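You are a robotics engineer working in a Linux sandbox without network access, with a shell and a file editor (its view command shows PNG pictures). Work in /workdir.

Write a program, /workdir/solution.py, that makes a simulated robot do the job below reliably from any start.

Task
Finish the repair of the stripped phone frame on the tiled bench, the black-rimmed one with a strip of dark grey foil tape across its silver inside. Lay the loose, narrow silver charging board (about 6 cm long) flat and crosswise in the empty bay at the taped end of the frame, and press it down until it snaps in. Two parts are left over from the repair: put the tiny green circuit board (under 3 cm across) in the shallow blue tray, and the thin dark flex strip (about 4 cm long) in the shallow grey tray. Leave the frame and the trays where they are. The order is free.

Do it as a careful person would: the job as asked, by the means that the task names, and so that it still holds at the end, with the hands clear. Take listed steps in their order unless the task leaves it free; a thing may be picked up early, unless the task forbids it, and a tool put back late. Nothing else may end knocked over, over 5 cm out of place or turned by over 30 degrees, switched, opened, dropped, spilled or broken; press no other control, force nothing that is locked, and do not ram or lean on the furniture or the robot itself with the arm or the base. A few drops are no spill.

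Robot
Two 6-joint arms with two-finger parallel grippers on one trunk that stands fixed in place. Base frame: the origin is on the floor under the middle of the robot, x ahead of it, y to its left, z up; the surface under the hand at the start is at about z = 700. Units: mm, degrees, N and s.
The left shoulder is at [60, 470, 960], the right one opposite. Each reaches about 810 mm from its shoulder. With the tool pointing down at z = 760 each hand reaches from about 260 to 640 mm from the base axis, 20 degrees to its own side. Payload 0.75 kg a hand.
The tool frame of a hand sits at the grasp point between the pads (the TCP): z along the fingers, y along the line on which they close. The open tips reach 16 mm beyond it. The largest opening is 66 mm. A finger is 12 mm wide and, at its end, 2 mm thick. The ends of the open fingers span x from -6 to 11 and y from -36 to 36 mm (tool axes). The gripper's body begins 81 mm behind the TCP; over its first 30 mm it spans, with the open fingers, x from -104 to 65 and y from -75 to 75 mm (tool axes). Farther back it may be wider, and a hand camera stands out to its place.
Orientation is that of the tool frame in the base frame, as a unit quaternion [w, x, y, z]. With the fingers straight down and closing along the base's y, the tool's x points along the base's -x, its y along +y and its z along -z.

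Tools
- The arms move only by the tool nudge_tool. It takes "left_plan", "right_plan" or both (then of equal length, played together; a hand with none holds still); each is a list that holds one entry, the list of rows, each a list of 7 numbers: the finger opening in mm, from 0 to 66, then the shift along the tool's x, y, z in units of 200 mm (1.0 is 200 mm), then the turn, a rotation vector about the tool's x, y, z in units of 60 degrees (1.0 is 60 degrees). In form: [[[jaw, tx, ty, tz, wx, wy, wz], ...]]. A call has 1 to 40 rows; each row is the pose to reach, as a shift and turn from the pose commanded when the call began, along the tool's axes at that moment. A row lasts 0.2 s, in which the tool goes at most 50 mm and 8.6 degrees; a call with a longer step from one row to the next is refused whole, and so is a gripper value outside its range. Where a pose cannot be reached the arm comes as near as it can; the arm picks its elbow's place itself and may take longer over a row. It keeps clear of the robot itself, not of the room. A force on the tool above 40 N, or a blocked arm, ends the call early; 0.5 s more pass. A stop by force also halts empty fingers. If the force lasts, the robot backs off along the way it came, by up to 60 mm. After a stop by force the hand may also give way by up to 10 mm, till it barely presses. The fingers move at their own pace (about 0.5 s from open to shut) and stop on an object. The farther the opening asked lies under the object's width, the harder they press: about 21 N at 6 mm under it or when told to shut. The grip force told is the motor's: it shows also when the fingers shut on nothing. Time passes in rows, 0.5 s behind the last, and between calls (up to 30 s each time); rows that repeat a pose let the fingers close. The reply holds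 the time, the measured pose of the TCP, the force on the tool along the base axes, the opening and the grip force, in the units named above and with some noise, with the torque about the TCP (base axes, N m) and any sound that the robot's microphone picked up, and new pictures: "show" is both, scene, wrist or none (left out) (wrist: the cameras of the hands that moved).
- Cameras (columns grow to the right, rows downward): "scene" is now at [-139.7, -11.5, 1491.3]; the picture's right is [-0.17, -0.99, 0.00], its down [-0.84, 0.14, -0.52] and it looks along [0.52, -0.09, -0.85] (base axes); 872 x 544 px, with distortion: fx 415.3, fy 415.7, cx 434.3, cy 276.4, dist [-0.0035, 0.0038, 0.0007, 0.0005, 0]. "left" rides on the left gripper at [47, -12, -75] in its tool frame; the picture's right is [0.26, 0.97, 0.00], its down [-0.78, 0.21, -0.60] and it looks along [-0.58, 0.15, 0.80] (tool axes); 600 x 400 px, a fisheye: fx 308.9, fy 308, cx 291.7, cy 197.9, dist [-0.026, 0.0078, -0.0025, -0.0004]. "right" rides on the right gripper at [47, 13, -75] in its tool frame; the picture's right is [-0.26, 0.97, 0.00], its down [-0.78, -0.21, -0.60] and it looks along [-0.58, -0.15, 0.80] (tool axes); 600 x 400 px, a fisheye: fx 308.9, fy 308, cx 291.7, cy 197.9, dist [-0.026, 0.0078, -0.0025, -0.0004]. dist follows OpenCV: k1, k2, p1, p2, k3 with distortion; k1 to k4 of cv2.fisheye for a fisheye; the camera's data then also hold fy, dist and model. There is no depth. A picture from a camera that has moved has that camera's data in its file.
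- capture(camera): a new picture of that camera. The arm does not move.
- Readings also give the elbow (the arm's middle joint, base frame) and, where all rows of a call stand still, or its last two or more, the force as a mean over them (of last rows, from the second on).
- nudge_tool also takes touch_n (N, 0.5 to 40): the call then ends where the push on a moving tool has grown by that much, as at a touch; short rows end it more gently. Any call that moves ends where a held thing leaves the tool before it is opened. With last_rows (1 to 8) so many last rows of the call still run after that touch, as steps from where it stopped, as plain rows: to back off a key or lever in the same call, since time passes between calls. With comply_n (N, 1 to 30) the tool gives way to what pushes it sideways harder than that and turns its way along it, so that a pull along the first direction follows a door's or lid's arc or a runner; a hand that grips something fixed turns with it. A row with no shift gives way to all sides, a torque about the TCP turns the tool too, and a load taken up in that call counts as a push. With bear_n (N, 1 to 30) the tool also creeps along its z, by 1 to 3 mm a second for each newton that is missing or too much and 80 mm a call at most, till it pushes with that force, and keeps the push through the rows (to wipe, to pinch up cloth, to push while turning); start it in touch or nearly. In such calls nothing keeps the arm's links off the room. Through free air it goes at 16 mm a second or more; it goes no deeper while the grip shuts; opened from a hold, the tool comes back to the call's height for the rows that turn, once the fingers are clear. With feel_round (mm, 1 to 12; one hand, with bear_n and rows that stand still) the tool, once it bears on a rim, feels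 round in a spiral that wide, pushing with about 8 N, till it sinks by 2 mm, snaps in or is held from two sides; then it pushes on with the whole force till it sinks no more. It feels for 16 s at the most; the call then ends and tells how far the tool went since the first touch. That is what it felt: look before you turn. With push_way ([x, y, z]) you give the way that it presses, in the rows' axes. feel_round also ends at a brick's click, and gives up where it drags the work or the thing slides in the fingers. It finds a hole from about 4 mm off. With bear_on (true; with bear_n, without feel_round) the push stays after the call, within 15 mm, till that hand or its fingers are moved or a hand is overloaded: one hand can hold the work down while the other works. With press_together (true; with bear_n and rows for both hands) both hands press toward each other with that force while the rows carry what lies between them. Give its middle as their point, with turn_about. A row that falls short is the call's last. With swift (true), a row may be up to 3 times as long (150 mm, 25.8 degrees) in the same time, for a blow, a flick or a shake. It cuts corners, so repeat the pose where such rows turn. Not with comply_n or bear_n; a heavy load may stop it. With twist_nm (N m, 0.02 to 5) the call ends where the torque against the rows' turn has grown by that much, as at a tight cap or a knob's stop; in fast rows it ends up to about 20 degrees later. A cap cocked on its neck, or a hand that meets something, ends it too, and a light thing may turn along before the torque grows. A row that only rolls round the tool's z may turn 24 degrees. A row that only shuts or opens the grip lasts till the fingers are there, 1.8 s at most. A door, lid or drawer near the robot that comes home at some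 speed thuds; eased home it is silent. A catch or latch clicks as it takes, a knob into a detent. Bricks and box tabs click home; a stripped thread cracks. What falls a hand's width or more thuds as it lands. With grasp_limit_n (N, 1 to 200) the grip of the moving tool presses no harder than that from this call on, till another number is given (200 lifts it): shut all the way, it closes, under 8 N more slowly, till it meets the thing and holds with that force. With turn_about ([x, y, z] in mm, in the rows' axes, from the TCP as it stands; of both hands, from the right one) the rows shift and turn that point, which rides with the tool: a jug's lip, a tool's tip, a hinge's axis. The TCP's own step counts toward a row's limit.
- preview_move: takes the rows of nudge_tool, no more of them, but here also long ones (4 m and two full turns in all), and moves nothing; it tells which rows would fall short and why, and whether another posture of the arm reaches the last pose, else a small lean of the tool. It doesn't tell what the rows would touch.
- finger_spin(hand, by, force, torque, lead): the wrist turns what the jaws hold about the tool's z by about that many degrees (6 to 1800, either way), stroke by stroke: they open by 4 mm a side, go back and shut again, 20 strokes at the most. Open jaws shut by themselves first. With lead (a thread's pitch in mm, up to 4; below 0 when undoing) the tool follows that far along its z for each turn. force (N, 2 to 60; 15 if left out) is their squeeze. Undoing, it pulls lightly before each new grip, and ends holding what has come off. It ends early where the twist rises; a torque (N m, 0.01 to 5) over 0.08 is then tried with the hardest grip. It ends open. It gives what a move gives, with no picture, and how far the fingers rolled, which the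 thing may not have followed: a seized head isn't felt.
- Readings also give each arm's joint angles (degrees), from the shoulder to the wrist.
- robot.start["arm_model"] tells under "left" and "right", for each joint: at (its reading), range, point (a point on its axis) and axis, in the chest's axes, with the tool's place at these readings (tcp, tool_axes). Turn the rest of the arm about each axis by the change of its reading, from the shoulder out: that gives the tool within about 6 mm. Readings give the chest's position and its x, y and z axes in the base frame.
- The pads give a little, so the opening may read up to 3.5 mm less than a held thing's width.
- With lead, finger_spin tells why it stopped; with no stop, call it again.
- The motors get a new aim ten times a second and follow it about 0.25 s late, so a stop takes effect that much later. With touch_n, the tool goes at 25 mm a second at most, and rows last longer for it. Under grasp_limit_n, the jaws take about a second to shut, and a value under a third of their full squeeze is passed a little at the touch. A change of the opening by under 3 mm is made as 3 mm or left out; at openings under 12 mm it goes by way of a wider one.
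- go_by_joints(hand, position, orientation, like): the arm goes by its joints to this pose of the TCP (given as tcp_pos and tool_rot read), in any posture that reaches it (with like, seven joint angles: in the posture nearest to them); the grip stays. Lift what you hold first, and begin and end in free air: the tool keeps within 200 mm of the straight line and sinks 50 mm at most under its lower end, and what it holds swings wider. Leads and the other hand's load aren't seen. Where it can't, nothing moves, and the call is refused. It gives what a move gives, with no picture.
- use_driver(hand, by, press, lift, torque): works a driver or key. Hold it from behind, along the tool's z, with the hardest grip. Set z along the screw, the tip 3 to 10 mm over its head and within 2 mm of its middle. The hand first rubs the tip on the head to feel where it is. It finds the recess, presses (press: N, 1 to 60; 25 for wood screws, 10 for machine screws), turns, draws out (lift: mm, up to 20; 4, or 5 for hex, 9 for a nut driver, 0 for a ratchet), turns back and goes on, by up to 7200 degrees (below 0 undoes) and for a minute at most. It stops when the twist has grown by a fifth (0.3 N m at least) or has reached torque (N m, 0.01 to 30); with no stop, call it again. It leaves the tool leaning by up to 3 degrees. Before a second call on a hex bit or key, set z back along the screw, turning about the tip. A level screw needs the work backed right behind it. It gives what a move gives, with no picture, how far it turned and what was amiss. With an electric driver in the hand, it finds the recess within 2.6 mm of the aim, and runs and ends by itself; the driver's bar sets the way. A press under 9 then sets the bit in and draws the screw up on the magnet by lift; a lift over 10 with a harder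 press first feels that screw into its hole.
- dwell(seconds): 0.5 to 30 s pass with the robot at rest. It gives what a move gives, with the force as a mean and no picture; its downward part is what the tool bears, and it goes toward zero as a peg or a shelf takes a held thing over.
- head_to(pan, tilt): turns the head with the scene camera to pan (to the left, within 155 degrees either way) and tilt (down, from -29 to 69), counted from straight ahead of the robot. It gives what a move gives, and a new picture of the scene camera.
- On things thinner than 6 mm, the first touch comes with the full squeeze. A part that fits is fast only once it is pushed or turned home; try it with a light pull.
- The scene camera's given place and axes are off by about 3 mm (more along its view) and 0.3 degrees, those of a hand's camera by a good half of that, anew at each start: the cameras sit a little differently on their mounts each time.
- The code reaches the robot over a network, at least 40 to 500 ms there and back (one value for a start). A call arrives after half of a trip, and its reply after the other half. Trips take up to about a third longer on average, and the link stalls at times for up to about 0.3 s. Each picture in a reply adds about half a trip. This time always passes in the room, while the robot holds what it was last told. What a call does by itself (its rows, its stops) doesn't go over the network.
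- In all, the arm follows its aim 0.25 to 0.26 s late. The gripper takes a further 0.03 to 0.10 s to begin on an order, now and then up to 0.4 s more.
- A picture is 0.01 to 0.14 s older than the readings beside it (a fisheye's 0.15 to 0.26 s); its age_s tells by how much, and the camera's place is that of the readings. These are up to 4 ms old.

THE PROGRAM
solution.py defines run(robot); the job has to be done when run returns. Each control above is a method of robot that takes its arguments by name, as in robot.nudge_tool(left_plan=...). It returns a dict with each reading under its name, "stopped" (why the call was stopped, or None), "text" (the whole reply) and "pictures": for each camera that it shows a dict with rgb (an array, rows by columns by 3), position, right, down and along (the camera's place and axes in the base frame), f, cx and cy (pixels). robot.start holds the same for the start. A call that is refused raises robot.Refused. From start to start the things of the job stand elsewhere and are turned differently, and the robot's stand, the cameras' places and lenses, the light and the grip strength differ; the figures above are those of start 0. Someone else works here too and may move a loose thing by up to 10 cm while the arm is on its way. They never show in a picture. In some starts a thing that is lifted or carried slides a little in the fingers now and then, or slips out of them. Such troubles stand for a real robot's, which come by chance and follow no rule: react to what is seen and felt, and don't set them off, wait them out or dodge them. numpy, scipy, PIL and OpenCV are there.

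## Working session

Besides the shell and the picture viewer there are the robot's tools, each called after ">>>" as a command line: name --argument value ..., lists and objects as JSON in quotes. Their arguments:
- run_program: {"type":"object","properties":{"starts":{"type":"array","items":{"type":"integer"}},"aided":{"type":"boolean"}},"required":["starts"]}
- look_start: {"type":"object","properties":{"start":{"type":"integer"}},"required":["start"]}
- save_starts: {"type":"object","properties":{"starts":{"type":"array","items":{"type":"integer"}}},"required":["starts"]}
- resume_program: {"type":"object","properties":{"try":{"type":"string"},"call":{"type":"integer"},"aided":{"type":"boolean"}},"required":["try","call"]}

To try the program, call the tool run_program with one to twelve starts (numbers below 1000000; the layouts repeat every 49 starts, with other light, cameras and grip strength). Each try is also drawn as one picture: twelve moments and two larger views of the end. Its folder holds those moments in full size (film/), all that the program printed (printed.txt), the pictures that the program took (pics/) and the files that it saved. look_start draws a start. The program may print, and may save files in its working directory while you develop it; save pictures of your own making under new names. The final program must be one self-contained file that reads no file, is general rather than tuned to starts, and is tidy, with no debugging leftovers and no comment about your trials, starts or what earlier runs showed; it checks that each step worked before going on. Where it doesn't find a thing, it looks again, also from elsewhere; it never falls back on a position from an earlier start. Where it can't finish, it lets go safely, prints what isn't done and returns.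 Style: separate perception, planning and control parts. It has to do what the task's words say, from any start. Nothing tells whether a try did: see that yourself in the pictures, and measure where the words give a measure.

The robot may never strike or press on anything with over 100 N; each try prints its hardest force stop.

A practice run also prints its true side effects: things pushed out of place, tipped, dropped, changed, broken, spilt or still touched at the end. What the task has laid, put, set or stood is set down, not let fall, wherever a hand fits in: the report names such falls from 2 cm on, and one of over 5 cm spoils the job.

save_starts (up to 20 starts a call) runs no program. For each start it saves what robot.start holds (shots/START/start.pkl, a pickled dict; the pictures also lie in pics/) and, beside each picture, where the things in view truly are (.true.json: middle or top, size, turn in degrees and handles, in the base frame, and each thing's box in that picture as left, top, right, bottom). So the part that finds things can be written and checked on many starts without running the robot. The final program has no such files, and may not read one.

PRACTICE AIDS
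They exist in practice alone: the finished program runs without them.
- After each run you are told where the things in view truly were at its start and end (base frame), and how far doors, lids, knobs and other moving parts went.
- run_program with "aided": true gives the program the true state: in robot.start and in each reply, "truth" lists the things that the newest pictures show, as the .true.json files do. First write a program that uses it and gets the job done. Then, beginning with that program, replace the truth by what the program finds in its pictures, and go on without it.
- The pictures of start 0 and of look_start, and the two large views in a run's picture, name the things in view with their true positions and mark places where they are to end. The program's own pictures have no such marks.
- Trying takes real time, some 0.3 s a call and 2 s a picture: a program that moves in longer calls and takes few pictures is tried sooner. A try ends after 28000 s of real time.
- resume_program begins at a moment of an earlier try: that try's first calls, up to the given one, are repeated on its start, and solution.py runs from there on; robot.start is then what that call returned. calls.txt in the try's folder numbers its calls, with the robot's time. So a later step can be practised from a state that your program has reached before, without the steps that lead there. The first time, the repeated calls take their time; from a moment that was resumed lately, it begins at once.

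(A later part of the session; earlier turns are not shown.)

```bash
cd /workdir; f(){ sed -e 's/np.float64(\([^)]*\))/\1/g' -e 's/\([0-9]\.[0-9][0-9]\)[0-9]\{3,\}/\1/g' -e 's/  */ /g' | cut -c1-140; }; for a in "056_start130 62 70" "056_start134 90 96" "055_start79 112 118" "055_start168 114 120"; do set -- $a; echo == $1; grep -E 'TROUBLE|found|locate|saw' runs/$1/say.txt | awk -F'[][]' -v a=$2 -v b=$3 '$2>=a && $2<=b' | f | cut -c1-100 | head -7; done; echo == 132;  grep -E 'TROUBLE|found|track|saw|SOUND|inspect' runs/056_start132/say.txt | awk -F'[][]' '$2>=72 && $2<=135' | f | cut -c1-90 | head -40
```

```text
== 056_start130
[64] locate 0 flex strip(236.5,-259.4,89.3) like 0.56 seen 1.0 matched 0.41 [-0.47 1.27 1.02] [1.92 
[64] locate 1 flex strip(236.8,-237.1,269.8) like 0.63 seen 1.0 matched 0.42 [-1.77 1.43 0.94] [1.17
[64] locate 2 flex strip(268.9,-298.9,93.2) like 0.68 seen 0.53 matched 0.6 [-1.45 1.43 0.64] [3.45 
[64] locate 0 flex strip(236.4,-356.8,449.6) like 0.52 seen 0.85 matched 0.4 [-0.72 1.15 1.02] [3.46
[64] locate 1 flex strip(236.3,-349.9,270.0) like 0.54 seen 0.76 matched 0.46 [-2.71 2.06 1.17] [3.3
[64] locate 2 flex strip(269.5,-303.9,93.5) like 0.68 seen 0.57 matched 0.54 [-1.65 1.46 0.48] [3.72
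[64] TROUBLE Lost('the flex strip is not where it was')
== 056_start134
[92] locate 0 flex strip(322.5,-37.8,61.2) like 0.74 seen 0.72 matched 0.44 [2.23 0.45 1.87] [5.51 2
[92] locate 0 flex strip(322.5,-37.8,61.2) like 0.74 seen 0.72 matched 0.44 [2.23 0.45 1.87] [5.51 2
[92] locate 0 flex strip(322.5,-37.8,61.2) like 0.74 seen 0.72 matched 0.44 [2.23 0.45 1.87] [5.51 2
[92] TROUBLE Lost('the flex strip is not where it was')
[94] locate 0 flex strip(310.8,-124.0,255.7) like 0.75 seen 0.46 matched 0.96 [ 5.06 1.59 -0.73] [4.
== 055_start79
[114] locate 0 flex strip(467.0,-228.0,92.7) like 0.59 seen 0.67 matched 0.33 [ 0.01 -0.01 -0.01] [5
[114] locate 0 flex strip(467.0,-228.0,92.7) like 0.59 seen 0.67 matched 0.33 [ 0.01 -0.01 -0.01] [5
[114] locate 2 flex strip(464.0,-205.7,92.1) like 0.58 seen 1.0 matched 0.4 [ 0.02 -0.02 -0.02] [5.6
[114] TROUBLE Lost('the flex strip is not where it was')
[116] locate 0 flex strip(359.8,-197.4,252.8) like 0.7 seen 0.39 matched 0.95 [-1.21 -0.54 -0.45] [4
[116] locate 0 flex strip(359.7,-197.0,252.4) like 0.73 seen 0.38 matched 0.93 [-0.68 -0.29 -0.26] [
== 055_start168
[114] locate 0 flex strip(305.0,-196.0,182.7) like 0.85 seen 1.0 matched 0.87 [ 2.97 -1. 3.23] [1.04
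[114] saw flex strip(305.0,-196.0,182.7) err(-2.0,5.0,1)
[116] locate 0 flex strip(305.1,-197.0,182.6) like 0.5 seen 1.0 matched 0.01 [ 2.96 -0.99 3.23] [1.4
[116] locate 1 flex strip(324.0,-220.3,101.4) like 0.54 seen 1.0 matched 0.24 [ 2.97 -1.02 3.23] [1.
[116] locate 2 flex strip(321.4,-220.0,100.9) like 0.52 seen 1.0 matched 0.28 [ 2.97 -1. 3.23] [1.46
[116] TROUBLE Lost('the flex strip is not where it was')
[119] locate 0 flex strip(314.9,-266.0,183.5) like 0.72 seen 1.0 matched 0.92 [ 0.71 -0.31 4.33] [2.
== 132
[74] SOUND ['heard: snap']
[79] saw phone frame(474.0,-46.2,298.7) err(2.0,8.8,4)
[79] track 1.5 None
[79] TROUBLE Lost('the charging board is not where it was')
[82] saw phone frame(479.5,-45.5,297.8) err(7.5,9.5,3)
[82] track 1.57 (array([-0.43, -0.79, 1.66, 6.27, 2.76, -0.78]), 1.0, 0.64)
[84] saw phone frame(479.1,-46.4,298.1) err(7.1,8.6,3)
[84] track 1.85 (array([-0.22, 0.26, 0.32, -8.34, 1.05, -1.07]), 1.0, 0.71)
[84] found charging board(449.4,9.1,26.9) ['err(4.4,8.1,2)', 'err(79.4,-70.9,27)']
[84] inspect [0.03 0.48 1.82] -1.22
[86] saw phone frame(476.7,-48.2,297.9) err(4.7,6.8,3)
[105] saw phone frame(477.9,-49.4,298.0) err(5.9,7.6,3)
[105] track 1.5 None
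[105] TROUBLE Lost('the charging board is not where it was')
[108] saw phone frame(481.8,-46.2,298.2) err(9.8,10.8,3)
[108] track 1.54 (array([ 0.43, 1.26, -1.88, 4.51, -3.38, -1.41]), 1.0, 0.54)
[110] saw phone frame(476.9,-46.5,298.6) err(4.9,10.5,4)
[110] track 1.65 (array([ 0.29, -0.93, -0.85, -8.29, 2.41, -1.42]), 1.0, 0.74)
[110] found charging board(449.2,8.8,26.4) ['err(3.2,8.8,1)', 'err(79.2,-71.2,26)']
[110] inspect [ 2.25 -0.6 0.65] -2.22
[112] saw phone frame(474.6,-47.5,298.5) err(2.6,9.5,4)
[124] saw phone frame(473.8,-47.0,298.5) err(1.8,9.0,3)
[124] track 1.5 None
[124] TROUBLE Lost('the charging board is not where it was')
[127] saw phone frame(480.9,-46.1,298.0) err(8.9,9.9,3)
[127] track 1.62 (array([-0.47, -0.59, 1.48, 3.49, -0.98, -0.14]), 1.0, 0.66)
[129] saw phone frame(477.3,-46.7,298.8) err(5.3,9.3,4)
[129] track 1.76 (array([ 0.1 , -0.47, -0.35, -8.08, 1.89, -1.12]), 1.0, 0.70)
[129] found charging board(449.0,8.9,26.8) ['err(4.0,8.9,2)', 'err(79.0,-71.1,27)']
[129] inspect [ 2.09 -0.13 1.15] -2.08
[129] inspect [ 2.09 -0.13 1.15] -2.08
```

```bash
cd /workdir; cp -r src src_v7; python3 dev/final.py; python3 -m py_compile solution.py && echo compiled; grep -nE 'trace|truth|pickle|open\(|Spy|terr|tinfo|__import__' solution.py; grep -nE 'print\(' solution.py; grep -n '^# ---' solution.py; grep -niE '(#|""").*(trial|run [0-9]|start [0-9]|earlier run|layout|debug)' solution.py; tail -14 solution.py; md5sum solution.py
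```

```text
unused ['run']
undefined []
2075 lines, longest 120
compiled
2065:        print("Not done: the hands are not clear of the bench.")
2073:            print(f"Not done: putting the {part.name} in the {home.name} ({reason}).")
24:# ------------------------------------------------------------------ geometry
69:# ------------------------------------------------------------------ shapes
267:# ------------------------------------------------------------------ perception
804:# ------------------------------------------------------------------ planning
1367:# ------------------------------------------------------------------ control
1560:# ------------------------------------------------------------------ the job
                self.recover()
                for arm in self.arms.values():
                    self.park(arm)
                return
        print("Not done: the hands are not clear of the bench.")


def run(robot):
    job = Job(robot)
    for step, part, home in ((job.fit_board, BOARD, FRAME), (job.sort, STRIP, GREY_TRAY), (job.sort, GREEN, BLUE_TRAY)):
        reason = job.carry_out(step, part, home)
        if reason is not None:
            print(f"Not done: putting the {part.name} in the {home.name} ({reason}).")
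    job.withdraw()
3bc66e51608d566a1dd2b61510c3a50f  solution.py
```

>>> run_program --starts '[39,40,41,42,43,44,45,46,47,48]' --aided false

```text
start 39: the program ran to its end; ended at 645 s after 234 calls; force stops 0; side effects: none; picture: runs/057_start39/film.png
truly, at the start (base frame, mm): stripped phone frame middle [471.0, -21.0, 703.0], turned 46.0 degrees; small circuit board middle [360.0, 164.0, 701.0], turned 76.0 degrees; board tray top [486.0, 218.0, 702.0], turned 101.0 degrees; black flex strip middle [268.0, -215.0, 701.0], turned -57.0 degrees; scrap tray top [495.0, -250.0, 702.0], turned -139.0 degrees; charging board middle [370.0, 130.0, 702.0], turned -90.0 degrees; grey scrap tray middle [495.0, -250.0, 712.0], turned -139.0 degrees; foil tape strip middle [456.0, -60.0, 702.0], turned 46.0 degrees; foil tape tail middle [442.0, -46.0, 702.0], turned to -0.2 degrees (shut 0.0, open 100.0); foil tape tail middle [430.0, -34.0, 702.0], turned to 0.2 degrees (shut 0.0, open 100.0); blue board tray middle [486.0, 218.0, 712.0], turned 101.0 degrees; gold phone back cover middle [809.0, -218.0, 961.0], turned -147.0 degrees; dark phone frame middle [821.0, -242.0, 955.0], turned -152.0 degrees; narrow charger lead tip middle [593.0, -443.0, 703.0], turned 179.0 degrees
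truly, at the end (base frame, mm): stripped phone frame middle [469.0, -23.0, 703.0], turned 46.0 degrees; small circuit board middle [489.0, 225.0, 702.0], turned -174.0 degrees; board tray top [487.0, 220.0, 702.0], turned 101.0 degrees; black flex strip middle [496.0, -251.0, 703.0], turned 23.0 degrees; scrap tray top [498.0, -249.0, 702.0], turned -139.0 degrees; blue board tray middle [487.0, 220.0, 712.0], turned 101.0 degrees; grey scrap tray middle [498.0, -249.0, 712.0], turned -139.0 degrees; empty red can middle [566.0, 454.0, 768.0], turned -132.0 degrees; charging board middle [426.0, -68.0, 704.0], turned 46.0 degrees; foil tape strip middle [454.0, -61.0, 702.0], turned 46.0 degrees; foil tape tail middle [440.0, -47.0, 702.0], turned to -0.2 degrees (shut 0.0, open 100.0); foil tape tail middle [428.0, -36.0, 702.0], turned to 0.2 degrees (shut 0.0, open 100.0); gold phone back cover middle [809.0, -218.0, 961.0], turned -147.0 degrees; white backlight panel middle [667.0, 326.0, 713.0], turned -128.0 degrees
truly, parts that move: foil tape tail turns from 0 (shut) to 100 (open) degrees: -0.2 at the start, -0.2 to -0.2 on the way, -0.2 at the end; foil tape tail turns from 0 (shut) to 100 (open) degrees: 0.2 at the start, 0.2 to 0.2 on the way, 0.2 at the end; far board catch slides from 0 (shut) to 1 (open) mm: -0 at the start, -0 to 0.6 on the way, -0 at the end; near board catch slides from 0 (shut) to 1 (open) mm: -0 at the start, -0 to 0.2 on the way, -0 at the end; foil tape tail turns from 0 (shut) to 100 (open) degrees: -0.2 at the start, -0.2 to -0.2 on the way, -0.2 at the end; foil tape tail turns from 0 (shut) to 100 (open) degrees: 0.2 at the start, 0.2 to 0.2 on the way, 0.2 at the end; foil tape tail turns from 0 (shut) to 100 (open) degrees: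 -0.2 at the start, -0.2 to -0.2 on the way, -0.2 at the end; foil tape tail turns from 0 (shut) to 100 (open) degrees: 0.2 at the start, 0.2 to 0.2 on the way, 0.2 at the end

start 40: the program ran to its end; ended at 563 s after 213 calls; force stops 0; side effects: none; picture: runs/057_start40/film.png
truly, at the start (base frame, mm): stripped phone frame middle [410.0, -100.0, 703.0], turned -90.0 degrees; small circuit board middle [398.0, 228.0, 701.0], turned -58.0 degrees; board tray top [500.0, 120.0, 702.0], turned -90.0 degrees; black flex strip middle [346.0, -229.0, 701.0], turned 175.0 degrees; scrap tray top [464.0, -309.0, 702.0], turned 87.0 degrees; blue board tray middle [500.0, 120.0, 712.0], turned -90.0 degrees; charging board middle [370.0, 30.0, 702.0], turned -90.0 degrees; foil tape strip middle [394.0, -62.0, 702.0], turned -90.0 degrees; foil tape tail middle [414.0, -62.0, 702.0], turned to -0.2 degrees (shut 0.0, open 100.0); foil tape tail middle [430.0, -62.0, 702.0], turned to 0.2 degrees (shut 0.0, open 100.0); grey scrap tray middle [464.0, -309.0, 712.0], turned 87.0 degrees; empty red can middle [566.0, 354.0, 768.0], turned -132.0 degrees; white backlight panel middle [667.0, 226.0, 713.0], turned -128.0 degrees; small ivory phone shell middle [679.0, 201.0, 709.0], turned -95.0 degrees; half-peeled display middle [692.0, 254.0, 712.0], turned -122.0 degrees; black phone back cover middle [709.0, 167.0, 702.0], turned -52.0 degrees
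truly, at the end (base frame, mm): stripped phone frame middle [408.0, -102.0, 703.0], turned -89.0 degrees; small circuit board middle [504.0, 115.0, 703.0], turned -57.0 degrees; board tray top [503.0, 121.0, 702.0], turned -90.0 degrees; black flex strip middle [467.0, -315.0, 703.0], turned -155.0 degrees; scrap tray top [466.0, -310.0, 702.0], turned 87.0 degrees; empty red can middle [566.0, 354.0, 768.0], turned -132.0 degrees; grey scrap tray middle [466.0, -310.0, 712.0], turned 87.0 degrees; blue board tray middle [503.0, 121.0, 712.0], turned -90.0 degrees; foil tape strip middle [391.0, -64.0, 702.0], turned -89.0 degrees; foil tape tail middle [411.0, -64.0, 702.0], turned to -0.2 degrees (shut 0.0, open 100.0); foil tape tail middle [427.0, -64.0, 702.0], turned to 0.2 degrees (shut 0.0, open 100.0); near board catch middle [375.0, -40.0, 703.0], slid to -0.0 (shut 0.0, open 1.0); charging board middle [407.0, -40.0, 704.0], turned -90.0 degrees; far board catch middle [438.0, -39.0, 703.0], slid to -0.0 (shut 0.0, open 1.0); gold phone back cover middle [809.0, -318.0, 961.0], turned -147.0 degrees; white backlight panel middle [667.0, 226.0, 713.0], turned -128.0 degrees
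truly, parts that move: foil tape tail turns from 0 (shut) to 100 (open) degrees: -0.2 at the start, -0.2 to -0.2 on the way, -0.2 at the end; foil tape tail turns from 0 (shut) to 100 (open) degrees: 0.2 at the start, 0.2 to 0.2 on the way, 0.2 at the end; near board catch slides from 0 (shut) to 1 (open) mm: -0 at the start, -0 to -0 on the way, -0 at the end; far board catch slides from 0 (shut) to 1 (open) mm: -0 at the start, -0 to -0 on the way, -0 at the end; foil tape tail turns from 0 (shut) to 100 (open) degrees: -0.2 at the start, -0.2 to -0.2 on the way, -0.2 at the end; foil tape tail turns from 0 (shut) to 100 (open) degrees: 0.2 at the start, 0.2 to 0.2 on the way, 0.2 at the end; foil tape tail turns from 0 (shut) to 100 (open) degrees: 0.2 at the start, 0.2 to 0.2 on the way, 0.2 at the end; foil tape tail turns from 0 (shut) to 100 (open) degrees: -0.2 at the start, -0.2 to -0.2 on the way, -0.2 at the end

start 41: the program ran to its end; ended at 810 s after 301 calls; force stops 1, the hardest at 40 N; side effects: none; picture: runs/057_start41/film.png
truly, at the start (base frame, mm): stripped phone frame middle [491.0, 17.0, 703.0], turned 18.0 degrees; small circuit board middle [317.0, 218.0, 701.0], turned 11.0 degrees; board tray top [549.0, 230.0, 702.0], turned 84.0 degrees; black flex strip middle [455.0, -162.0, 701.0], turned 178.0 degrees; scrap tray top [538.0, -298.0, 702.0], turned 87.0 degrees; foil tape strip middle [460.0, -10.0, 702.0], turned 18.0 degrees; foil tape tail middle [454.0, 9.0, 702.0], turned to -0.2 degrees (shut 0.0, open 100.0); foil tape tail middle [449.0, 24.0, 702.0], turned to 0.2 degrees (shut 0.0, open 100.0); charging board middle [420.0, 130.0, 702.0], turned -90.0 degrees; grey scrap tray middle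 [538.0, -298.0, 712.0], turned 87.0 degrees; blue board tray middle [549.0, 230.0, 712.0], turned 84.0 degrees; empty red can middle [616.0, 454.0, 768.0], turned -132.0 degrees
truly, at the end (base frame, mm): stripped phone frame middle [491.0, 16.0, 703.0], turned 18.0 degrees; small circuit board middle [546.0, 233.0, 703.0], turned -83.0 degrees; board tray top [548.0, 229.0, 702.0], turned 84.0 degrees; black flex strip middle [542.0, -296.0, 703.0], turned -157.0 degrees; scrap tray top [541.0, -296.0, 702.0], turned 87.0 degrees; grey scrap tray middle [541.0, -296.0, 712.0], turned 87.0 degrees; blue board tray middle [548.0, 229.0, 712.0], turned 84.0 degrees; empty red can middle [616.0, 454.0, 768.0], turned -132.0 degrees; foil tape tail middle [449.0, 23.0, 702.0], turned to 0.2 degrees (shut 0.0, open 100.0); charging board middle [432.0, -3.0, 704.0], turned 18.0 degrees; foil tape tail middle [454.0, 8.0, 702.0], turned to -0.2 degrees (shut 0.0, open 100.0); foil tape strip middle [460.0, -11.0, 702.0], turned 18.0 degrees
truly, parts that move: foil tape tail turns from 0 (shut) to 100 (open) degrees: -0.2 at the start, -0.2 to -0.2 on the way, -0.2 at the end; foil tape tail turns from 0 (shut) to 100 (open) degrees: 0.2 at the start, 0.2 to 0.2 on the way, 0.2 at the end; near board catch slides from 0 (shut) to 1 (open) mm: -0 at the start, -0 to 0.8 on the way, -0 at the end; far board catch slides from 0 (shut) to 1 (open) mm: -0 at the start, -0 to 0.8 on the way, -0 at the end; foil tape tail turns from 0 (shut) to 100 (open) degrees: -0.2 at the start, -0.2 to -0.2 on the way, -0.2 at the end; foil tape tail turns from 0 (shut) to 100 (open) degrees: 0.2 at the start, 0.2 to 0.2 on the way, 0.2 at the end; foil tape tail turns from 0 (shut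) to 100 (open) degrees: -0.2 at the start, -0.2 to -0.2 on the way, -0.2 at the end; foil tape tail turns from 0 (shut) to 100 (open) degrees: 0.2 at the start, 0.2 to 0.2 on the way, 0.2 at the end

start 42: the program ran to its end; ended at 921 s after 308 calls; force stops 0; side effects: none; picture: runs/057_start42/film.png
truly, at the start (base frame, mm): stripped phone frame middle [353.0, 58.0, 703.0], turned 1.0 degrees; small circuit board middle [293.0, 262.0, 701.0], turned -123.0 degrees; board tray top [442.0, 246.0, 702.0], turned -95.0 degrees; black flex strip middle [258.0, -180.0, 701.0], turned 135.0 degrees; scrap tray top [431.0, -283.0, 702.0], turned 36.0 degrees; blue board tray middle [442.0, 246.0, 712.0], turned -95.0 degrees; empty red can middle [516.0, 454.0, 768.0], turned -132.0 degrees; charging board middle [320.0, 130.0, 702.0], turned -90.0 degrees; white backlight panel middle [617.0, 326.0, 713.0], turned -128.0 degrees; small ivory phone shell middle [629.0, 301.0, 709.0], turned -95.0 degrees; near board catch middle [291.0, 25.0, 703.0], slid to -0.0 (shut 0.0, open 1.0); foil tape tail middle [315.0, 77.0, 702.0], turned to 0.2 degrees (shut 0.0, open 100.0); black phone back cover middle [659.0, 267.0, 702.0], turned -52.0 degrees; half-peeled display middle [642.0, 354.0, 712.0], turned -122.0 degrees; foil tape strip middle [315.0, 41.0, 702.0], turned 1.0 degrees; far board catch middle [290.0, 89.0, 703.0], slid to -0.0 (shut 0.0, open 1.0)
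truly, at the end (base frame, mm): stripped phone frame middle [353.0, 58.0, 703.0], turned 1.0 degrees; small circuit board middle [429.0, 251.0, 703.0], turned -168.0 degrees; board tray top [442.0, 247.0, 702.0], turned -95.0 degrees; black flex strip middle [435.0, -283.0, 703.0], turned 177.0 degrees; scrap tray top [432.0, -282.0, 702.0], turned 36.0 degrees; blue board tray middle [442.0, 247.0, 712.0], turned -95.0 degrees; grey scrap tray middle [432.0, -282.0, 712.0], turned 36.0 degrees; empty red can middle [516.0, 454.0, 768.0], turned -132.0 degrees; gold phone back cover middle [759.0, -218.0, 961.0], turned -147.0 degrees; far board catch middle [290.0, 88.0, 703.0], slid to -0.0 (shut 0.0, open 1.0); dark phone frame middle [771.0, -242.0, 955.0], turned -152.0 degrees; foil tape tail middle [315.0, 77.0, 702.0], turned to 0.2 degrees (shut 0.0, open 100.0); foil tape tail middle [315.0, 61.0, 702.0], turned to -0.2 degrees (shut 0.0, open 100.0); charging board middle [291.0, 56.0, 704.0], turned 1.0 degrees; white backlight panel middle [617.0, 326.0, 713.0], turned -128.0 degrees; foil tape strip middle [316.0, 41.0, 702.0], turned 1.0 degrees
truly, parts that move: near board catch slides from 0 (shut) to 1 (open) mm: -0 at the start, -0 to -0 on the way, -0 at the end; foil tape tail turns from 0 (shut) to 100 (open) degrees: 0.2 at the start, 0.2 to 0.2 on the way, 0.2 at the end; far board catch slides from 0 (shut) to 1 (open) mm: -0 at the start, -0 to -0 on the way, -0 at the end; foil tape tail turns from 0 (shut) to 100 (open) degrees: -0.2 at the start, -0.2 to -0.2 on the way, -0.2 at the end; foil tape tail turns from 0 (shut) to 100 (open) degrees: 0.2 at the start, 0.2 to 0.2 on the way, 0.2 at the end; foil tape tail turns from 0 (shut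) to 100 (open) degrees: -0.2 at the start, -0.2 to -0.2 on the way, -0.2 at the end; foil tape tail turns from 0 (shut) to 100 (open) degrees: 0.2 at the start, 0.2 to 0.2 on the way, 0.2 at the end

start 43: the program ran to its end; ended at 612 s after 242 calls; force stops 0; side effects: none; picture: runs/057_start43/film.png
truly, at the start (base frame, mm): stripped phone frame middle [412.0, -86.0, 703.0], turned -71.0 degrees; small circuit board middle [278.0, 138.0, 701.0], turned 98.0 degrees; board tray top [418.0, 189.0, 702.0], turned -76.0 degrees; black flex strip middle [260.0, -295.0, 701.0], turned -129.0 degrees; scrap tray top [418.0, -313.0, 702.0], turned 178.0 degrees; grey scrap tray middle [418.0, -313.0, 712.0], turned 178.0 degrees; charging board middle [370.0, 30.0, 702.0], turned -90.0 degrees; near board catch middle [361.0, -38.0, 703.0], slid to -0.0 (shut 0.0, open 1.0); far board catch middle [421.0, -16.0, 703.0], slid to -0.0 (shut 0.0, open 1.0); foil tape strip middle [384.0, -56.0, 702.0], turned -70.0 degrees; foil tape tail middle [403.0, -49.0, 702.0], turned to -0.2 degrees (shut 0.0, open 100.0); foil tape tail middle [418.0, -44.0, 702.0], turned to 0.2 degrees (shut 0.0, open 100.0); blue board tray middle [418.0, 189.0, 712.0], turned -76.0 degrees; narrow charger lead tip middle [593.0, -543.0, 703.0], turned 179.0 degrees; gold phone back cover middle [809.0, -318.0, 961.0], turned -147.0 degrees; wide charger lead tip middle [659.0, -518.0, 703.0], turned 135.0 degrees
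truly, at the end (base frame, mm): stripped phone frame middle [411.0, -85.0, 703.0], turned -70.0 degrees; small circuit board middle [420.0, 194.0, 703.0], turned -174.0 degrees; board tray top [420.0, 190.0, 702.0], turned -76.0 degrees; black flex strip middle [426.0, -311.0, 702.0], turned -157.0 degrees; scrap tray top [419.0, -311.0, 702.0], turned 178.0 degrees; grey scrap tray middle [419.0, -311.0, 712.0], turned 178.0 degrees; empty red can middle [566.0, 354.0, 768.0], turned -132.0 degrees; blue board tray middle [420.0, 190.0, 712.0], turned -76.0 degrees; foil tape strip middle [383.0, -55.0, 702.0], turned -70.0 degrees; foil tape tail middle [401.0, -48.0, 702.0], turned to -0.2 degrees (shut 0.0, open 100.0); foil tape tail middle [417.0, -43.0, 702.0], turned to 0.2 degrees (shut 0.0, open 100.0); charging board middle [389.0, -27.0, 704.0], turned -71.0 degrees; far board catch middle [419.0, -16.0, 703.0], slid to -0.0 (shut 0.0, open 1.0); gold phone back cover middle [809.0, -318.0, 961.0], turned -147.0 degrees
truly, parts that move: near board catch slides from 0 (shut) to 1 (open) mm: -0 at the start, -0 to 0.2 on the way, -0 at the end; far board catch slides from 0 (shut) to 1 (open) mm: -0 at the start, -0 to 0.2 on the way, -0 at the end; foil tape tail turns from 0 (shut) to 100 (open) degrees: -0.2 at the start, -0.2 to -0.2 on the way, -0.2 at the end; foil tape tail turns from 0 (shut) to 100 (open) degrees: 0.2 at the start, 0.2 to 0.2 on the way, 0.2 at the end; foil tape tail turns from 0 (shut) to 100 (open) degrees: -0.2 at the start, -0.2 to -0.2 on the way, -0.2 at the end; foil tape tail turns from 0 (shut) to 100 (open) degrees: -0.2 at the start, -0.2 to -0.2 on the way, -0.2 at the end; foil tape tail turns from 0 (shut) to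 100 (open) degrees: 0.2 at the start, 0.2 to 0.2 on the way, 0.2 at the end; foil tape tail turns from 0 (shut) to 100 (open) degrees: -0.2 at the start, -0.2 to -0.2 on the way, -0.2 at the end

start 44: the program ran to its end; ended at 566 s after 222 calls; force stops 0; side effects: none; picture: runs/057_start44/film.png
truly, at the start (base frame, mm): stripped phone frame middle [425.0, 26.0, 703.0], turned 6.0 degrees; small circuit board middle [322.0, 147.0, 701.0], turned -104.0 degrees; board tray top [424.0, 244.0, 702.0], turned -93.0 degrees; black flex strip middle [327.0, -147.0, 701.0], turned 174.0 degrees; scrap tray top [430.0, -241.0, 702.0], turned -9.0 degrees; grey scrap tray middle [430.0, -241.0, 712.0], turned -9.0 degrees; blue board tray middle [424.0, 244.0, 712.0], turned -93.0 degrees; charging board middle [370.0, 80.0, 702.0], turned -90.0 degrees; foil tape tail middle [385.0, 42.0, 702.0], turned to 0.2 degrees (shut 0.0, open 100.0); far board catch middle [360.0, 51.0, 703.0], slid to -0.0 (shut 0.0, open 1.0); foil tape tail middle [387.0, 26.0, 702.0], turned to -0.2 degrees (shut 0.0, open 100.0); foil tape strip middle [389.0, 6.0, 702.0], turned 6.0 degrees; near board catch middle [366.0, -12.0, 703.0], slid to -0.0 (shut 0.0, open 1.0); empty red can middle [566.0, 404.0, 768.0], turned -132.0 degrees; white backlight panel middle [667.0, 276.0, 713.0], turned -128.0 degrees; small ivory phone shell middle [679.0, 251.0, 709.0], turned -95.0 degrees
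truly, at the end (base frame, mm): stripped phone frame middle [425.0, 25.0, 703.0], turned 6.0 degrees; small circuit board middle [429.0, 248.0, 703.0], turned -172.0 degrees; board tray top [424.0, 244.0, 702.0], turned -93.0 degrees; black flex strip middle [442.0, -241.0, 703.0], turned -157.0 degrees; scrap tray top [430.0, -239.0, 702.0], turned -9.0 degrees; blue board tray middle [424.0, 244.0, 712.0], turned -93.0 degrees; grey scrap tray middle [430.0, -239.0, 712.0], turned -9.0 degrees; empty red can middle [566.0, 404.0, 768.0], turned -132.0 degrees; foil tape tail middle [385.0, 41.0, 702.0], turned to 0.2 degrees (shut 0.0, open 100.0); foil tape tail middle [386.0, 25.0, 702.0], turned to -0.2 degrees (shut 0.0, open 100.0); charging board middle [363.0, 18.0, 704.0], turned 6.0 degrees; gold phone back cover middle [809.0, -268.0, 961.0], turned -147.0 degrees; foil tape strip middle [389.0, 5.0, 702.0], turned 6.0 degrees; white backlight panel middle [667.0, 276.0, 713.0], turned -128.0 degrees
truly, parts that move: foil tape tail turns from 0 (shut) to 100 (open) degrees: 0.2 at the start, 0.2 to 0.2 on the way, 0.2 at the end; far board catch slides from 0 (shut) to 1 (open) mm: -0 at the start, -0 to 0.3 on the way, -0 at the end; foil tape tail turns from 0 (shut) to 100 (open) degrees: -0.2 at the start, -0.2 to -0.2 on the way, -0.2 at the end; near board catch slides from 0 (shut) to 1 (open) mm: -0 at the start, -0 to 0.7 on the way, -0 at the end; foil tape tail turns from 0 (shut) to 100 (open) degrees: 0.2 at the start, 0.2 to 0.2 on the way, 0.2 at the end; foil tape tail turns from 0 (shut) to 100 (open) degrees: -0.2 at the start, -0.2 to -0.2 on the way, -0.2 at the end; foil tape tail turns from 0 (shut) to 100 (open) degrees: -0.2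 at the start, -0.2 to -0.2 on the way, -0.2 at the end; foil tape tail turns from 0 (shut) to 100 (open) degrees: 0.2 at the start, 0.2 to 0.2 on the way, 0.2 at the end

start 45: the program ran to its end; ended at 692 s after 229 calls; force stops 0; side effects: none; picture: runs/057_start45/film.png
truly, at the start (base frame, mm): stripped phone frame middle [455.0, 1.0, 703.0], turned 1.0 degrees; small circuit board middle [328.0, 123.0, 701.0], turned -73.0 degrees; board tray top [472.0, 217.0, 702.0], turned 99.0 degrees; black flex strip middle [423.0, -188.0, 701.0], turned -71.0 degrees; scrap tray top [478.0, -300.0, 702.0], turned -178.0 degrees; foil tape strip middle [417.0, -16.0, 702.0], turned 1.0 degrees; foil tape tail middle [417.0, 4.0, 702.0], turned to -0.2 degrees (shut 0.0, open 100.0); grey scrap tray middle [478.0, -300.0, 712.0], turned -178.0 degrees; foil tape tail middle [417.0, 20.0, 702.0], turned to 0.2 degrees (shut 0.0, open 100.0); blue board tray middle [472.0, 217.0, 712.0], turned 99.0 degrees; charging board middle [420.0, 80.0, 702.0], turned -90.0 degrees; empty red can middle [616.0, 404.0, 768.0], turned -132.0 degrees; white backlight panel middle [717.0, 276.0, 713.0], turned -128.0 degrees
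truly, at the end (base frame, mm): stripped phone frame middle [454.0, -1.0, 703.0], turned 3.0 degrees; small circuit board middle [475.0, 220.0, 703.0], turned -174.0 degrees; board tray top [475.0, 217.0, 702.0], turned 99.0 degrees; black flex strip middle [480.0, -299.0, 703.0], turned -158.0 degrees; scrap tray top [480.0, -298.0, 702.0], turned -178.0 degrees; blue board tray middle [475.0, 217.0, 712.0], turned 99.0 degrees; grey scrap tray middle [480.0, -298.0, 712.0], turned -178.0 degrees; empty red can middle [616.0, 404.0, 768.0], turned -132.0 degrees; foil tape tail middle [416.0, 18.0, 702.0], turned to 0.2 degrees (shut 0.0, open 100.0); foil tape strip middle [417.0, -18.0, 702.0], turned 3.0 degrees; charging board middle [392.0, -3.0, 704.0], turned 0.0 degrees; foil tape tail middle [416.0, 2.0, 702.0], turned to -0.2 degrees (shut 0.0, open 100.0)
truly, parts that move: foil tape tail turns from 0 (shut) to 100 (open) degrees: -0.2 at the start, -0.2 to -0.2 on the way, -0.2 at the end; foil tape tail turns from 0 (shut) to 100 (open) degrees: 0.2 at the start, 0.2 to 0.2 on the way, 0.2 at the end; far board catch slides from 0 (shut) to 1 (open) mm: -0 at the start, -0 to 0.5 on the way, -0 at the end; near board catch slides from 0 (shut) to 1 (open) mm: -0 at the start, -0 to 0.6 on the way, -0 at the end; foil tape tail turns from 0 (shut) to 100 (open) degrees: -0.2 at the start, -0.2 to -0.2 on the way, -0.2 at the end; foil tape tail turns from 0 (shut) to 100 (open) degrees: 0.2 at the start, 0.2 to 0.2 on the way, 0.2 at the end; foil tape tail turns from 0 (shut) to 100 (open) degrees: -0.2 at the start, -0.2 to -0.2 on the way, -0.2 at the end; foil tape tail turns from 0 (shut) to 100 (open) degrees: 0.2 at the start, 0.2 to 0.2 on the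 way, 0.2 at the end

start 46: the program ran to its end; ended at 750 s after 250 calls; force stops 0; side effects: none; picture: runs/057_start46/film.png
truly, at the start (base frame, mm): stripped phone frame middle [447.0, -116.0, 703.0], turned -144.0 degrees; small circuit board middle [445.0, 190.0, 701.0], turned 65.0 degrees; board tray top [550.0, 120.0, 702.0], turned -90.0 degrees; black flex strip middle [331.0, -274.0, 701.0], turned -7.0 degrees; scrap tray top [515.0, -371.0, 702.0], turned 15.0 degrees; charging board middle [420.0, 30.0, 702.0], turned -90.0 degrees; grey scrap tray middle [515.0, -371.0, 712.0], turned 15.0 degrees; blue board tray middle [550.0, 120.0, 712.0], turned -90.0 degrees; foil tape strip middle [468.0, -81.0, 702.0], turned -144.0 degrees; foil tape tail middle [480.0, -97.0, 702.0], turned to -0.2 degrees (shut 0.0, open 100.0); foil tape tail middle [489.0, -110.0, 702.0], turned to 0.2 degrees (shut 0.0, open 100.0); empty red can middle [616.0, 354.0, 768.0], turned -132.0 degrees; narrow charger lead tip middle [643.0, -543.0, 703.0], turned 179.0 degrees; gold phone back cover middle [859.0, -318.0, 961.0], turned -147.0 degrees; wide charger lead tip middle [709.0, -518.0, 703.0], turned 135.0 degrees; dark phone frame middle [871.0, -342.0, 955.0], turned -152.0 degrees
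truly, at the end (base frame, mm): stripped phone frame middle [446.0, -117.0, 703.0], turned -144.0 degrees; small circuit board middle [534.0, 153.0, 703.0], turned 5.0 degrees; board tray top [550.0, 117.0, 702.0], turned -90.0 degrees; black flex strip middle [515.0, -374.0, 703.0], turned 18.0 degrees; scrap tray top [516.0, -373.0, 702.0], turned 15.0 degrees; empty red can middle [616.0, 354.0, 768.0], turned -132.0 degrees; grey scrap tray middle [516.0, -373.0, 712.0], turned 15.0 degrees; foil tape tail middle [488.0, -111.0, 702.0], turned to 0.2 degrees (shut 0.0, open 100.0); foil tape tail middle [479.0, -98.0, 702.0], turned to -0.2 degrees (shut 0.0, open 100.0); foil tape strip middle [467.0, -82.0, 702.0], turned -144.0 degrees; far board catch middle [515.0, -106.0, 703.0], slid to -0.0 (shut 0.0, open 1.0); blue board tray middle [550.0, 117.0, 712.0], turned -90.0 degrees; charging board middle [496.0, -80.0, 704.0], turned -145.0 degrees; glue crumb middle [611.0, 277.0, 701.0], turned 60.0 degrees
truly, parts that move: foil tape tail turns from 0 (shut) to 100 (open) degrees: -0.2 at the start, -0.2 to -0.2 on the way, -0.2 at the end; foil tape tail turns from 0 (shut) to 100 (open) degrees: 0.2 at the start, 0.2 to 0.2 on the way, 0.2 at the end; near board catch slides from 0 (shut) to 1 (open) mm: -0 at the start, -0 to 0.5 on the way, -0 at the end; far board catch slides from 0 (shut) to 1 (open) mm: -0 at the start, -0 to -0 on the way, -0 at the end; foil tape tail turns from 0 (shut) to 100 (open) degrees: -0.2 at the start, -0.2 to -0.2 on the way, -0.2 at the end; foil tape tail turns from 0 (shut) to 100 (open) degrees: 0.2 at the start, 0.2 to 0.2 on the way, 0.2 at the end; foil tape tail turns from 0 (shut) to 100 (open) degrees: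 0.2 at the start, 0.2 to 0.2 on the way, 0.2 at the end; curved tweezers arm turns from 0 (shut) to 4 (open) degrees: -0 at the start, -0 to -0 on the way, -0 at the end

start 47: the program ran to its end; ended at 600 s after 232 calls; force stops 0; side effects: none; picture: runs/057_start47/film.png
truly, at the start (base frame, mm): stripped phone frame middle [410.0, -50.0, 703.0], turned -90.0 degrees; small circuit board middle [298.0, 243.0, 701.0], turned 49.0 degrees; board tray top [491.0, 163.0, 702.0], turned 91.0 degrees; black flex strip middle [311.0, -130.0, 701.0], turned -41.0 degrees; scrap tray top [456.0, -249.0, 702.0], turned 86.0 degrees; grey scrap tray middle [456.0, -249.0, 712.0], turned 86.0 degrees; foil tape strip middle [394.0, -12.0, 702.0], turned -90.0 degrees; foil tape tail middle [414.0, -12.0, 702.0], turned to -0.2 degrees (shut 0.0, open 100.0); foil tape tail middle [430.0, -12.0, 702.0], turned to 0.2 degrees (shut 0.0, open 100.0); blue board tray middle [491.0, 163.0, 712.0], turned 91.0 degrees; charging board middle [370.0, 80.0, 702.0], turned -90.0 degrees; empty red can middle [566.0, 404.0, 768.0], turned -132.0 degrees; white backlight panel middle [667.0, 276.0, 713.0], turned -128.0 degrees; small ivory phone shell middle [679.0, 251.0, 709.0], turned -95.0 degrees; gold phone back cover middle [809.0, -268.0, 961.0], turned -147.0 degrees; half-peeled display middle [692.0, 304.0, 712.0], turned -122.0 degrees
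truly, at the end (base frame, mm): stripped phone frame middle [407.0, -46.0, 703.0], turned -90.0 degrees; small circuit board middle [490.0, 167.0, 703.0], turned -140.0 degrees; board tray top [489.0, 165.0, 702.0], turned 91.0 degrees; black flex strip middle [454.0, -252.0, 703.0], turned 21.0 degrees; scrap tray top [458.0, -250.0, 702.0], turned 86.0 degrees; grey scrap tray middle [458.0, -250.0, 712.0], turned 86.0 degrees; empty red can middle [566.0, 404.0, 768.0], turned -132.0 degrees; blue board tray middle [489.0, 165.0, 712.0], turned 91.0 degrees; charging board middle [407.0, 14.0, 705.0], turned -90.0 degrees; foil tape strip middle [391.0, -8.0, 702.0], turned -90.0 degrees; foil tape tail middle [411.0, -8.0, 702.0], turned to -0.2 degrees (shut 0.0, open 100.0); gold phone back cover middle [809.0, -268.0, 961.0], turned -147.0 degrees; foil tape tail middle [427.0, -8.0, 702.0], turned to 0.2 degrees (shut 0.0, open 100.0); white backlight panel middle [667.0, 276.0, 713.0], turned -128.0 degrees
truly, parts that move: foil tape tail turns from 0 (shut) to 100 (open) degrees: -0.2 at the start, -0.2 to -0.2 on the way, -0.2 at the end; foil tape tail turns from 0 (shut) to 100 (open) degrees: 0.2 at the start, 0.2 to 0.2 on the way, 0.2 at the end; curved tweezers arm turns from 0 (shut) to 4 (open) degrees: -0 at the start, -0 to -0 on the way, -0 at the end; near board catch slides from 0 (shut) to 1 (open) mm: -0 at the start, -0 to 0.8 on the way, 0.6 at the end; far board catch slides from 0 (shut) to 1 (open) mm: -0 at the start, -0 to 0.8 on the way, 0.6 at the end; foil tape tail turns from 0 (shut) to 100 (open) degrees: -0.2 at the start, -0.2 to -0.2 on the way, -0.2 at the end; foil tape tail turns from 0 (shut) to 100 (open) degrees: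 0.2 at the start, 0.2 to 0.2 on the way, 0.2 at the end; foil tape tail turns from 0 (shut) to 100 (open) degrees: -0.2 at the start, -0.2 to -0.2 on the way, -0.2 at the end

start 48: the program ran to its end; ended at 640 s after 244 calls; force stops 0; side effects: none; picture: runs/057_start48/film.png
truly, at the start (base frame, mm): stripped phone frame middle [461.0, 68.0, 703.0], turned 96.0 degrees; small circuit board middle [396.0, 261.0, 701.0], turned -39.0 degrees; board tray top [537.0, 271.0, 702.0], turned -102.0 degrees; black flex strip middle [345.0, -86.0, 701.0], turned 39.0 degrees; scrap tray top [551.0, -140.0, 702.0], turned 25.0 degrees; charging board middle [420.0, 230.0, 702.0], turned -90.0 degrees; blue board tray middle [537.0, 271.0, 712.0], turned -102.0 degrees; foil tape tail middle [445.0, 28.0, 702.0], turned to 0.2 degrees (shut 0.0, open 100.0); foil tape tail middle [461.0, 30.0, 702.0], turned to -0.2 degrees (shut 0.0, open 100.0); foil tape strip middle [481.0, 32.0, 702.0], turned 96.0 degrees; grey scrap tray middle [551.0, -140.0, 712.0], turned 25.0 degrees; empty red can middle [616.0, 554.0, 768.0], turned -132.0 degrees
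truly, at the end (base frame, mm): stripped phone frame middle [460.0, 69.0, 703.0], turned 96.0 degrees; small circuit board middle [537.0, 273.0, 703.0], turned -138.0 degrees; board tray top [536.0, 272.0, 702.0], turned -102.0 degrees; black flex strip middle [513.0, -159.0, 703.0], turned -67.0 degrees; scrap tray top [549.0, -141.0, 702.0], turned 25.0 degrees; blue board tray middle [536.0, 272.0, 712.0], turned -102.0 degrees; grey scrap tray middle [549.0, -141.0, 712.0], turned 25.0 degrees; foil tape tail middle [444.0, 30.0, 702.0], turned to 0.2 degrees (shut 0.0, open 100.0); foil tape tail middle [460.0, 31.0, 702.0], turned to -0.2 degrees (shut 0.0, open 100.0); steel alcohol dish middle [482.0, -502.0, 716.0], turned -90.0 degrees; foil tape strip middle [480.0, 33.0, 702.0], turned 96.0 degrees; charging board middle [467.0, 7.0, 704.0], turned 94.0 degrees; narrow charger lead tip middle [643.0, -343.0, 703.0], turned 179.0 degrees
truly, parts that move: foil tape tail turns from 0 (shut) to 100 (open) degrees: 0.2 at the start, 0.2 to 0.2 on the way, 0.2 at the end; foil tape tail turns from 0 (shut) to 100 (open) degrees: -0.2 at the start, -0.2 to -0.2 on the way, -0.2 at the end; near board catch slides from 0 (shut) to 1 (open) mm: -0 at the start, -0 to -0 on the way, -0 at the end; far board catch slides from 0 (shut) to 1 (open) mm: -0 at the start, -0 to -0 on the way, -0 at the end; foil tape tail turns from 0 (shut) to 100 (open) degrees: -0.2 at the start, -0.2 to -0.2 on the way, -0.2 at the end; foil tape tail turns from 0 (shut) to 100 (open) degrees: 0.2 at the start, 0.2 to 0.2 on the way, 0.2 at the end; foil tape tail turns from 0 (shut) to 100 (open) degrees: -0.2 at the start, -0.2 to -0.2 on the way, -0.2 at the end; foil tape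 tail turns from 0 (shut) to 100 (open) degrees: -0.2 at the start, -0.2 to -0.2 on the way, -0.2 at the end
```

```bash
cd /workdir; md5sum solution.py; for s in 39 40 41 42 43 44 45 46 47 48; do d=runs/057_start$s; echo "$s printed=[$(cat $d/printed.txt)] snap=$(grep -ci snap $d/calls.txt) left=$(grep -ci 'left the tool' $d/calls.txt)"; done; ls runs/057_start47; sed -n '1,3p' runs/057_start47/calls.txt | cut -c1-200; grep -n 'bear' runs/057_start47/calls.txt | cut -c1-220 | head -20
```

```text
3bc66e51608d566a1dd2b61510c3a50f  solution.py
39 printed=[] snap=0 left=0
40 printed=[] snap=0 left=0
41 printed=[] snap=0 left=0
42 printed=[] snap=0 left=0
43 printed=[] snap=0 left=0
44 printed=[] snap=0 left=0
45 printed=[] snap=0 left=0
46 printed=[] snap=0 left=0
47 printed=[] snap=0 left=0
48 printed=[] snap=0 left=0
calls.txt
film
film.png
pics
printed.txt
solution.py
1 0.9 s go_by_joints
2 1.8 s go_by_joints
3 4.1 s nudge_tool
```

```bash
cd /workdir; cat src/f_control.py
```

```text
# ------------------------------------------------------------------ control

BASE, SHOULDER, WRIST = 0, 1, (3, 4, 5)   # which of the moving joints


class Arm:
    """One arm, moved so that it ends where it is meant to in spite of its soft, sticky joints.

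    Each joint only follows once its aim leads by LAG. A move adds that lead in the direction of
    travel and takes it away again at the end, so that the arm rests without creeping.
    """

    GIVE = np.array([0.28, 0.38, 0.24, 1.0, 0.5, 1.5])      # degrees per N m

    def __init__(self, robot, side):
        self.robot, self.side = robot, side
        self.chain, self.eye = Chain(side, robot.start), HandEye(side, robot.start)
        self.jaw, self.snaps = WIDE, 0
        self.read(robot.start)
        self.aim = self.joints.copy()

    def read(self, reply):
        self.reply = reply
        tcp, self.read_rot = tool_reading(reply, self.side)
        self.read_tip = tcp + self.read_rot @ TIP
        told = np.array(reply[self.side + "_joint angles"])[Chain.MOVING]
        exact = self.chain.inverse(self.read_tip, self.read_rot, told)
        self.joints = told if exact is None else exact
        self.gap, self.squeeze = reply[self.side + "_finger_gap"], reply[self.side + "_finger_force"]
        heard = str(reply.get("heard"))
        self.snaps += heard.count("snap") - heard.count("pop")
        self.force = np.array(reply.get(self.side + "_mean force") or reply[self.side + "_force"], float)

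    @property
    def tip(self):
        return self.eye.true_pose(self.read_tip, self.read_rot)[0]

    @property
    def rot(self):
        return self.eye.true_pose(self.read_tip, self.read_rot)[1]

    def engage(self):
        """Command the pose that the arm stands in, so that the aims from here on are known exactly."""
        self.aim = self.joints.copy()
        tip, rot, _ = self.chain.forward(self.aim)
        x, y, z, w = Rotation.from_matrix(rot).as_quat().tolist()
        self.read(self.robot.go_by_joints(hand=self.side, position=(tip - rot @ TIP).tolist(), orientation=[w, x, y, z],
                                          like=list(self.reply[self.side + "_joint angles"])))

    def play(self, aims, show=False, **options):
        """Send one row for each set of joint aims, and more rows between those that lie far apart."""
        steps = zip([self.aim, *aims], aims)
        aims = [aim for old, new in steps for aim in np.linspace(old, new, 1 + self.chain.rows(old, new))[1:]]
        while aims:
            tip, rot, _ = self.chain.forward(self.aim)
            rows = []
            for aim in aims[:40]:
                to_tip, to_rot, _ = self.chain.forward(aim)
                shift, spin = rot.T @ (to_tip - to_rot @ TIP - tip + rot @ TIP), turn_vector(rot.T @ to_rot)
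                if np.linalg.norm(spin) > 160:
                    break
                rows.append([float(self.jaw), *(shift / 200).tolist(), *(spin / 60).tolist()])
            self.aim, aims = aims[len(rows) - 1], aims[len(rows):]
            if show and not aims:
                options["show"] = "wrist"
            self.read(self.robot.nudge_tool(**{self.side + "_plan": [rows]}, **options))
            stop = self.reply["stopped"]
            if stop:
                self.engage()
                raise Trouble(f"the {self.side} arm was stopped: {stop}")

    def route(self, tip, rot, pace):
        return self.chain.straight(self.joints, *self.eye.read_pose(tip, rot), pace)

    def leads(self, way):
        """The aims that take the joints along a way, the lead first."""
        steps = np.diff(way, axis=0)
        sense = np.clip(steps * len(steps) / 0.06, -1, 1)
        aims = []
        for joints, share in zip(way, [0.8 * sense[0], *sense]):
            sag, lag = self.chain.softness(joints)
            aims.append(joints - sag + share * lag)
        return aims

    def resting(self, joints):
        return joints - self.chain.softness(joints)[0]

    def move(self, tip, rot, pace=16.0):
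        """Go straight to a pose, pace mm in each row, and rest there."""
        way = self.route(tip, rot, pace)
        aims = self.leads(way)
        self.play(aims + [aims[-1]] * 3 + [self.resting(way[-1])])
        trace("move", self.side, tip, "miss", self.tip - tip)

    def miss(self, tip, rot):
        return np.r_[tip - self.tip, turn_vector(rot @ self.rot.T)]

    def is_at(self, tip, rot, within, height):
        """Whether the hand misses a pose by less than so many mm sideways and degrees, and less than height upward."""
        miss = np.abs(self.miss(tip, rot))
        in_line = (miss[3:] < within + np.array([0.8, 0.8, 0.2])).all()
        return np.hypot(*miss[:2]) < within and miss[2] < height and in_line

    def leading(self, step, share=1.0):
        """The aims that make the joints take a small step."""
        sag, lag = self.chain.softness(self.joints + step)
        return self.joints + step - sag + share * lag * np.clip(step / 0.06, -1, 1)

    def settle(self, tip, rot, within, height):
        """Edge toward a nearby pose till the hand is there, making up for what each step falls short."""
        share, last, extra = np.full(6, 0.75), np.zeros(6), np.zeros(6)
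        for _ in range(8):
            if self.is_at(tip, rot, within, height):
                break
            step = self.chain.step(self.joints, self.miss(tip, rot), range(6))
            stuck, goal = np.abs(step) > 0.6 * np.abs(last), self.joints + step
            share, last = np.where(step * last > 0, np.minimum(share + 0.1 * stuck, 1.2), 0.75), step
            self.play([self.leading(step, share) + extra] * 6 + [self.resting(goal) + extra / 2])
            extra = (0.6 * extra + 0.5 * (goal - self.joints)) * np.isin(range(6), (BASE, *WRIST))
        trace("settled", self.miss(tip, rot))

    def lower(self, tip, rot):
        """Let the hand down toward a pose in short steps, the wrist keeping it in line, till something bears it."""
        top, stalls = self.tip[2], 0
        for count in range(12):
            miss, height = self.miss(tip, rot), self.tip[2]
            if miss[2] > -0.5 or stalls == 2:
                break
            step = self.chain.step(self.joints, np.r_[miss[:2], max(miss[2], -1.4), miss[3:]], (SHOULDER, *WRIST))
            aim = self.leading(step, 0.85)
            if count:
                aim[SHOULDER] = self.aim[SHOULDER] + step[SHOULDER]
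            self.play([aim] * 3)
            stalls = stalls + 1 if top - 1 > self.tip[2] > height - 0.3 else 0
            trace("lower", self.miss(tip, rot))

    def pushing(self, joints, force):
        """The aims with which the arm pushes straight down with so many N."""
        torques = np.degrees(self.chain.forward(joints)[2][:3].T @ (-force * UP)) / 1000
        return self.resting(joints) + self.GIVE * torques

    def touch_down(self, tip, rot, pace=2.0):
        """Go slowly to a pose just under a surface, and lean on it lightly."""
        way = self.route(tip, rot, pace)
        aims = self.leads(way)
        self.play(aims + [aims[-1]] * 2 + [self.pushing(way[-1], 2.5)] * 3)

    def slide(self, tip, rot, force):
        """Move over a surface while bearing on it, and creep on till friction lets the fingertips arrive."""
        goal, ahead = np.r_[tip[:2], self.tip[2] - 1.5], tip[:2] - self.tip[:2]
        way = self.route(goal, rot, 3.0)
        sense = np.clip((way[-1] - way[0]) / 0.2, -1, 1)
        aims = [self.pushing(joints, force) + sense * self.chain.softness(joints)[1] for joints in way]
        self.play([self.pushing(self.joints, force)] * 2 + aims + [aims[-1]] * 2)
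        for _ in range(10):
            miss = tip[:2] - self.tip[:2]
            trace("creep", miss, self.tip[2])
            if np.linalg.norm(ahead) < 1.5 or miss @ ahead < 0.5 * np.linalg.norm(ahead):
                break
            step = np.r_[miss * min(0.85, 6.0 / np.linalg.norm(miss)), np.zeros(4)]
            self.play([self.aim + np.linalg.solve(self.chain.forward(self.joints)[2], step)] * 3)
        self.play([self.pushing(self.joints, force / 2)] * 2)

    def twist(self, angle):
        """Turn the upright hand with its last joint alone, while the fingertips bear lightly on the bench."""
        roll = np.eye(6)[5] * np.sign(self.chain.links(self.joints)[0][5] @ UP)
        aim = self.pushing(self.joints, 2.5)
        self.play([aim + roll * part for part in [*np.linspace(0.0, angle, 2 + int(abs(angle) / 5)), angle]])

    def press(self, limit):
        """Push straight down on what the fingertips touch, ever harder till it snaps or limit is read, and ease off."""
        joints, snaps, force = self.joints, self.snaps, 3.0
        while self.snaps <= snaps and self.force[2] < limit - 2 and force < limit + 8:
            more = min(7.0, 0.8 * (limit - self.force[2]))
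            self.play([self.pushing(joints, force + more * share) for share in (0.35, 0.7, 1.0, 1.0, 1.0)])
            force += more
            trace("press", force, self.force, self.tip[2], tr(self))
        self.play([self.pushing(self.joints, part) for part in [*np.arange(force - 6, 3.0, -6.0), 2.5, 2.5]])

    def grip(self, jaw):
        self.jaw = jaw
        self.play([self.aim] * 4)

    def pinch(self, width, squeeze):
        """Close on a low thing in two stages, bearing down so that the fingertips stay at its foot."""
        for jaw in (width + 3.3, max(0.0, width - squeeze)):
            self.play([self.pushing(self.joints, 7.0)] * 3)
            trace("pinch", self.tip[2])
            self.grip(jaw)
        self.play([self.pushing(self.joints, 2.5)] * 2)

    def rise(self, height, pace=4.0):
        self.move(self.tip + height * UP, self.rot, pace)

    def look(self):
        self.play([self.aim], show=True)
        return self.eye.picture(self.reply)
```

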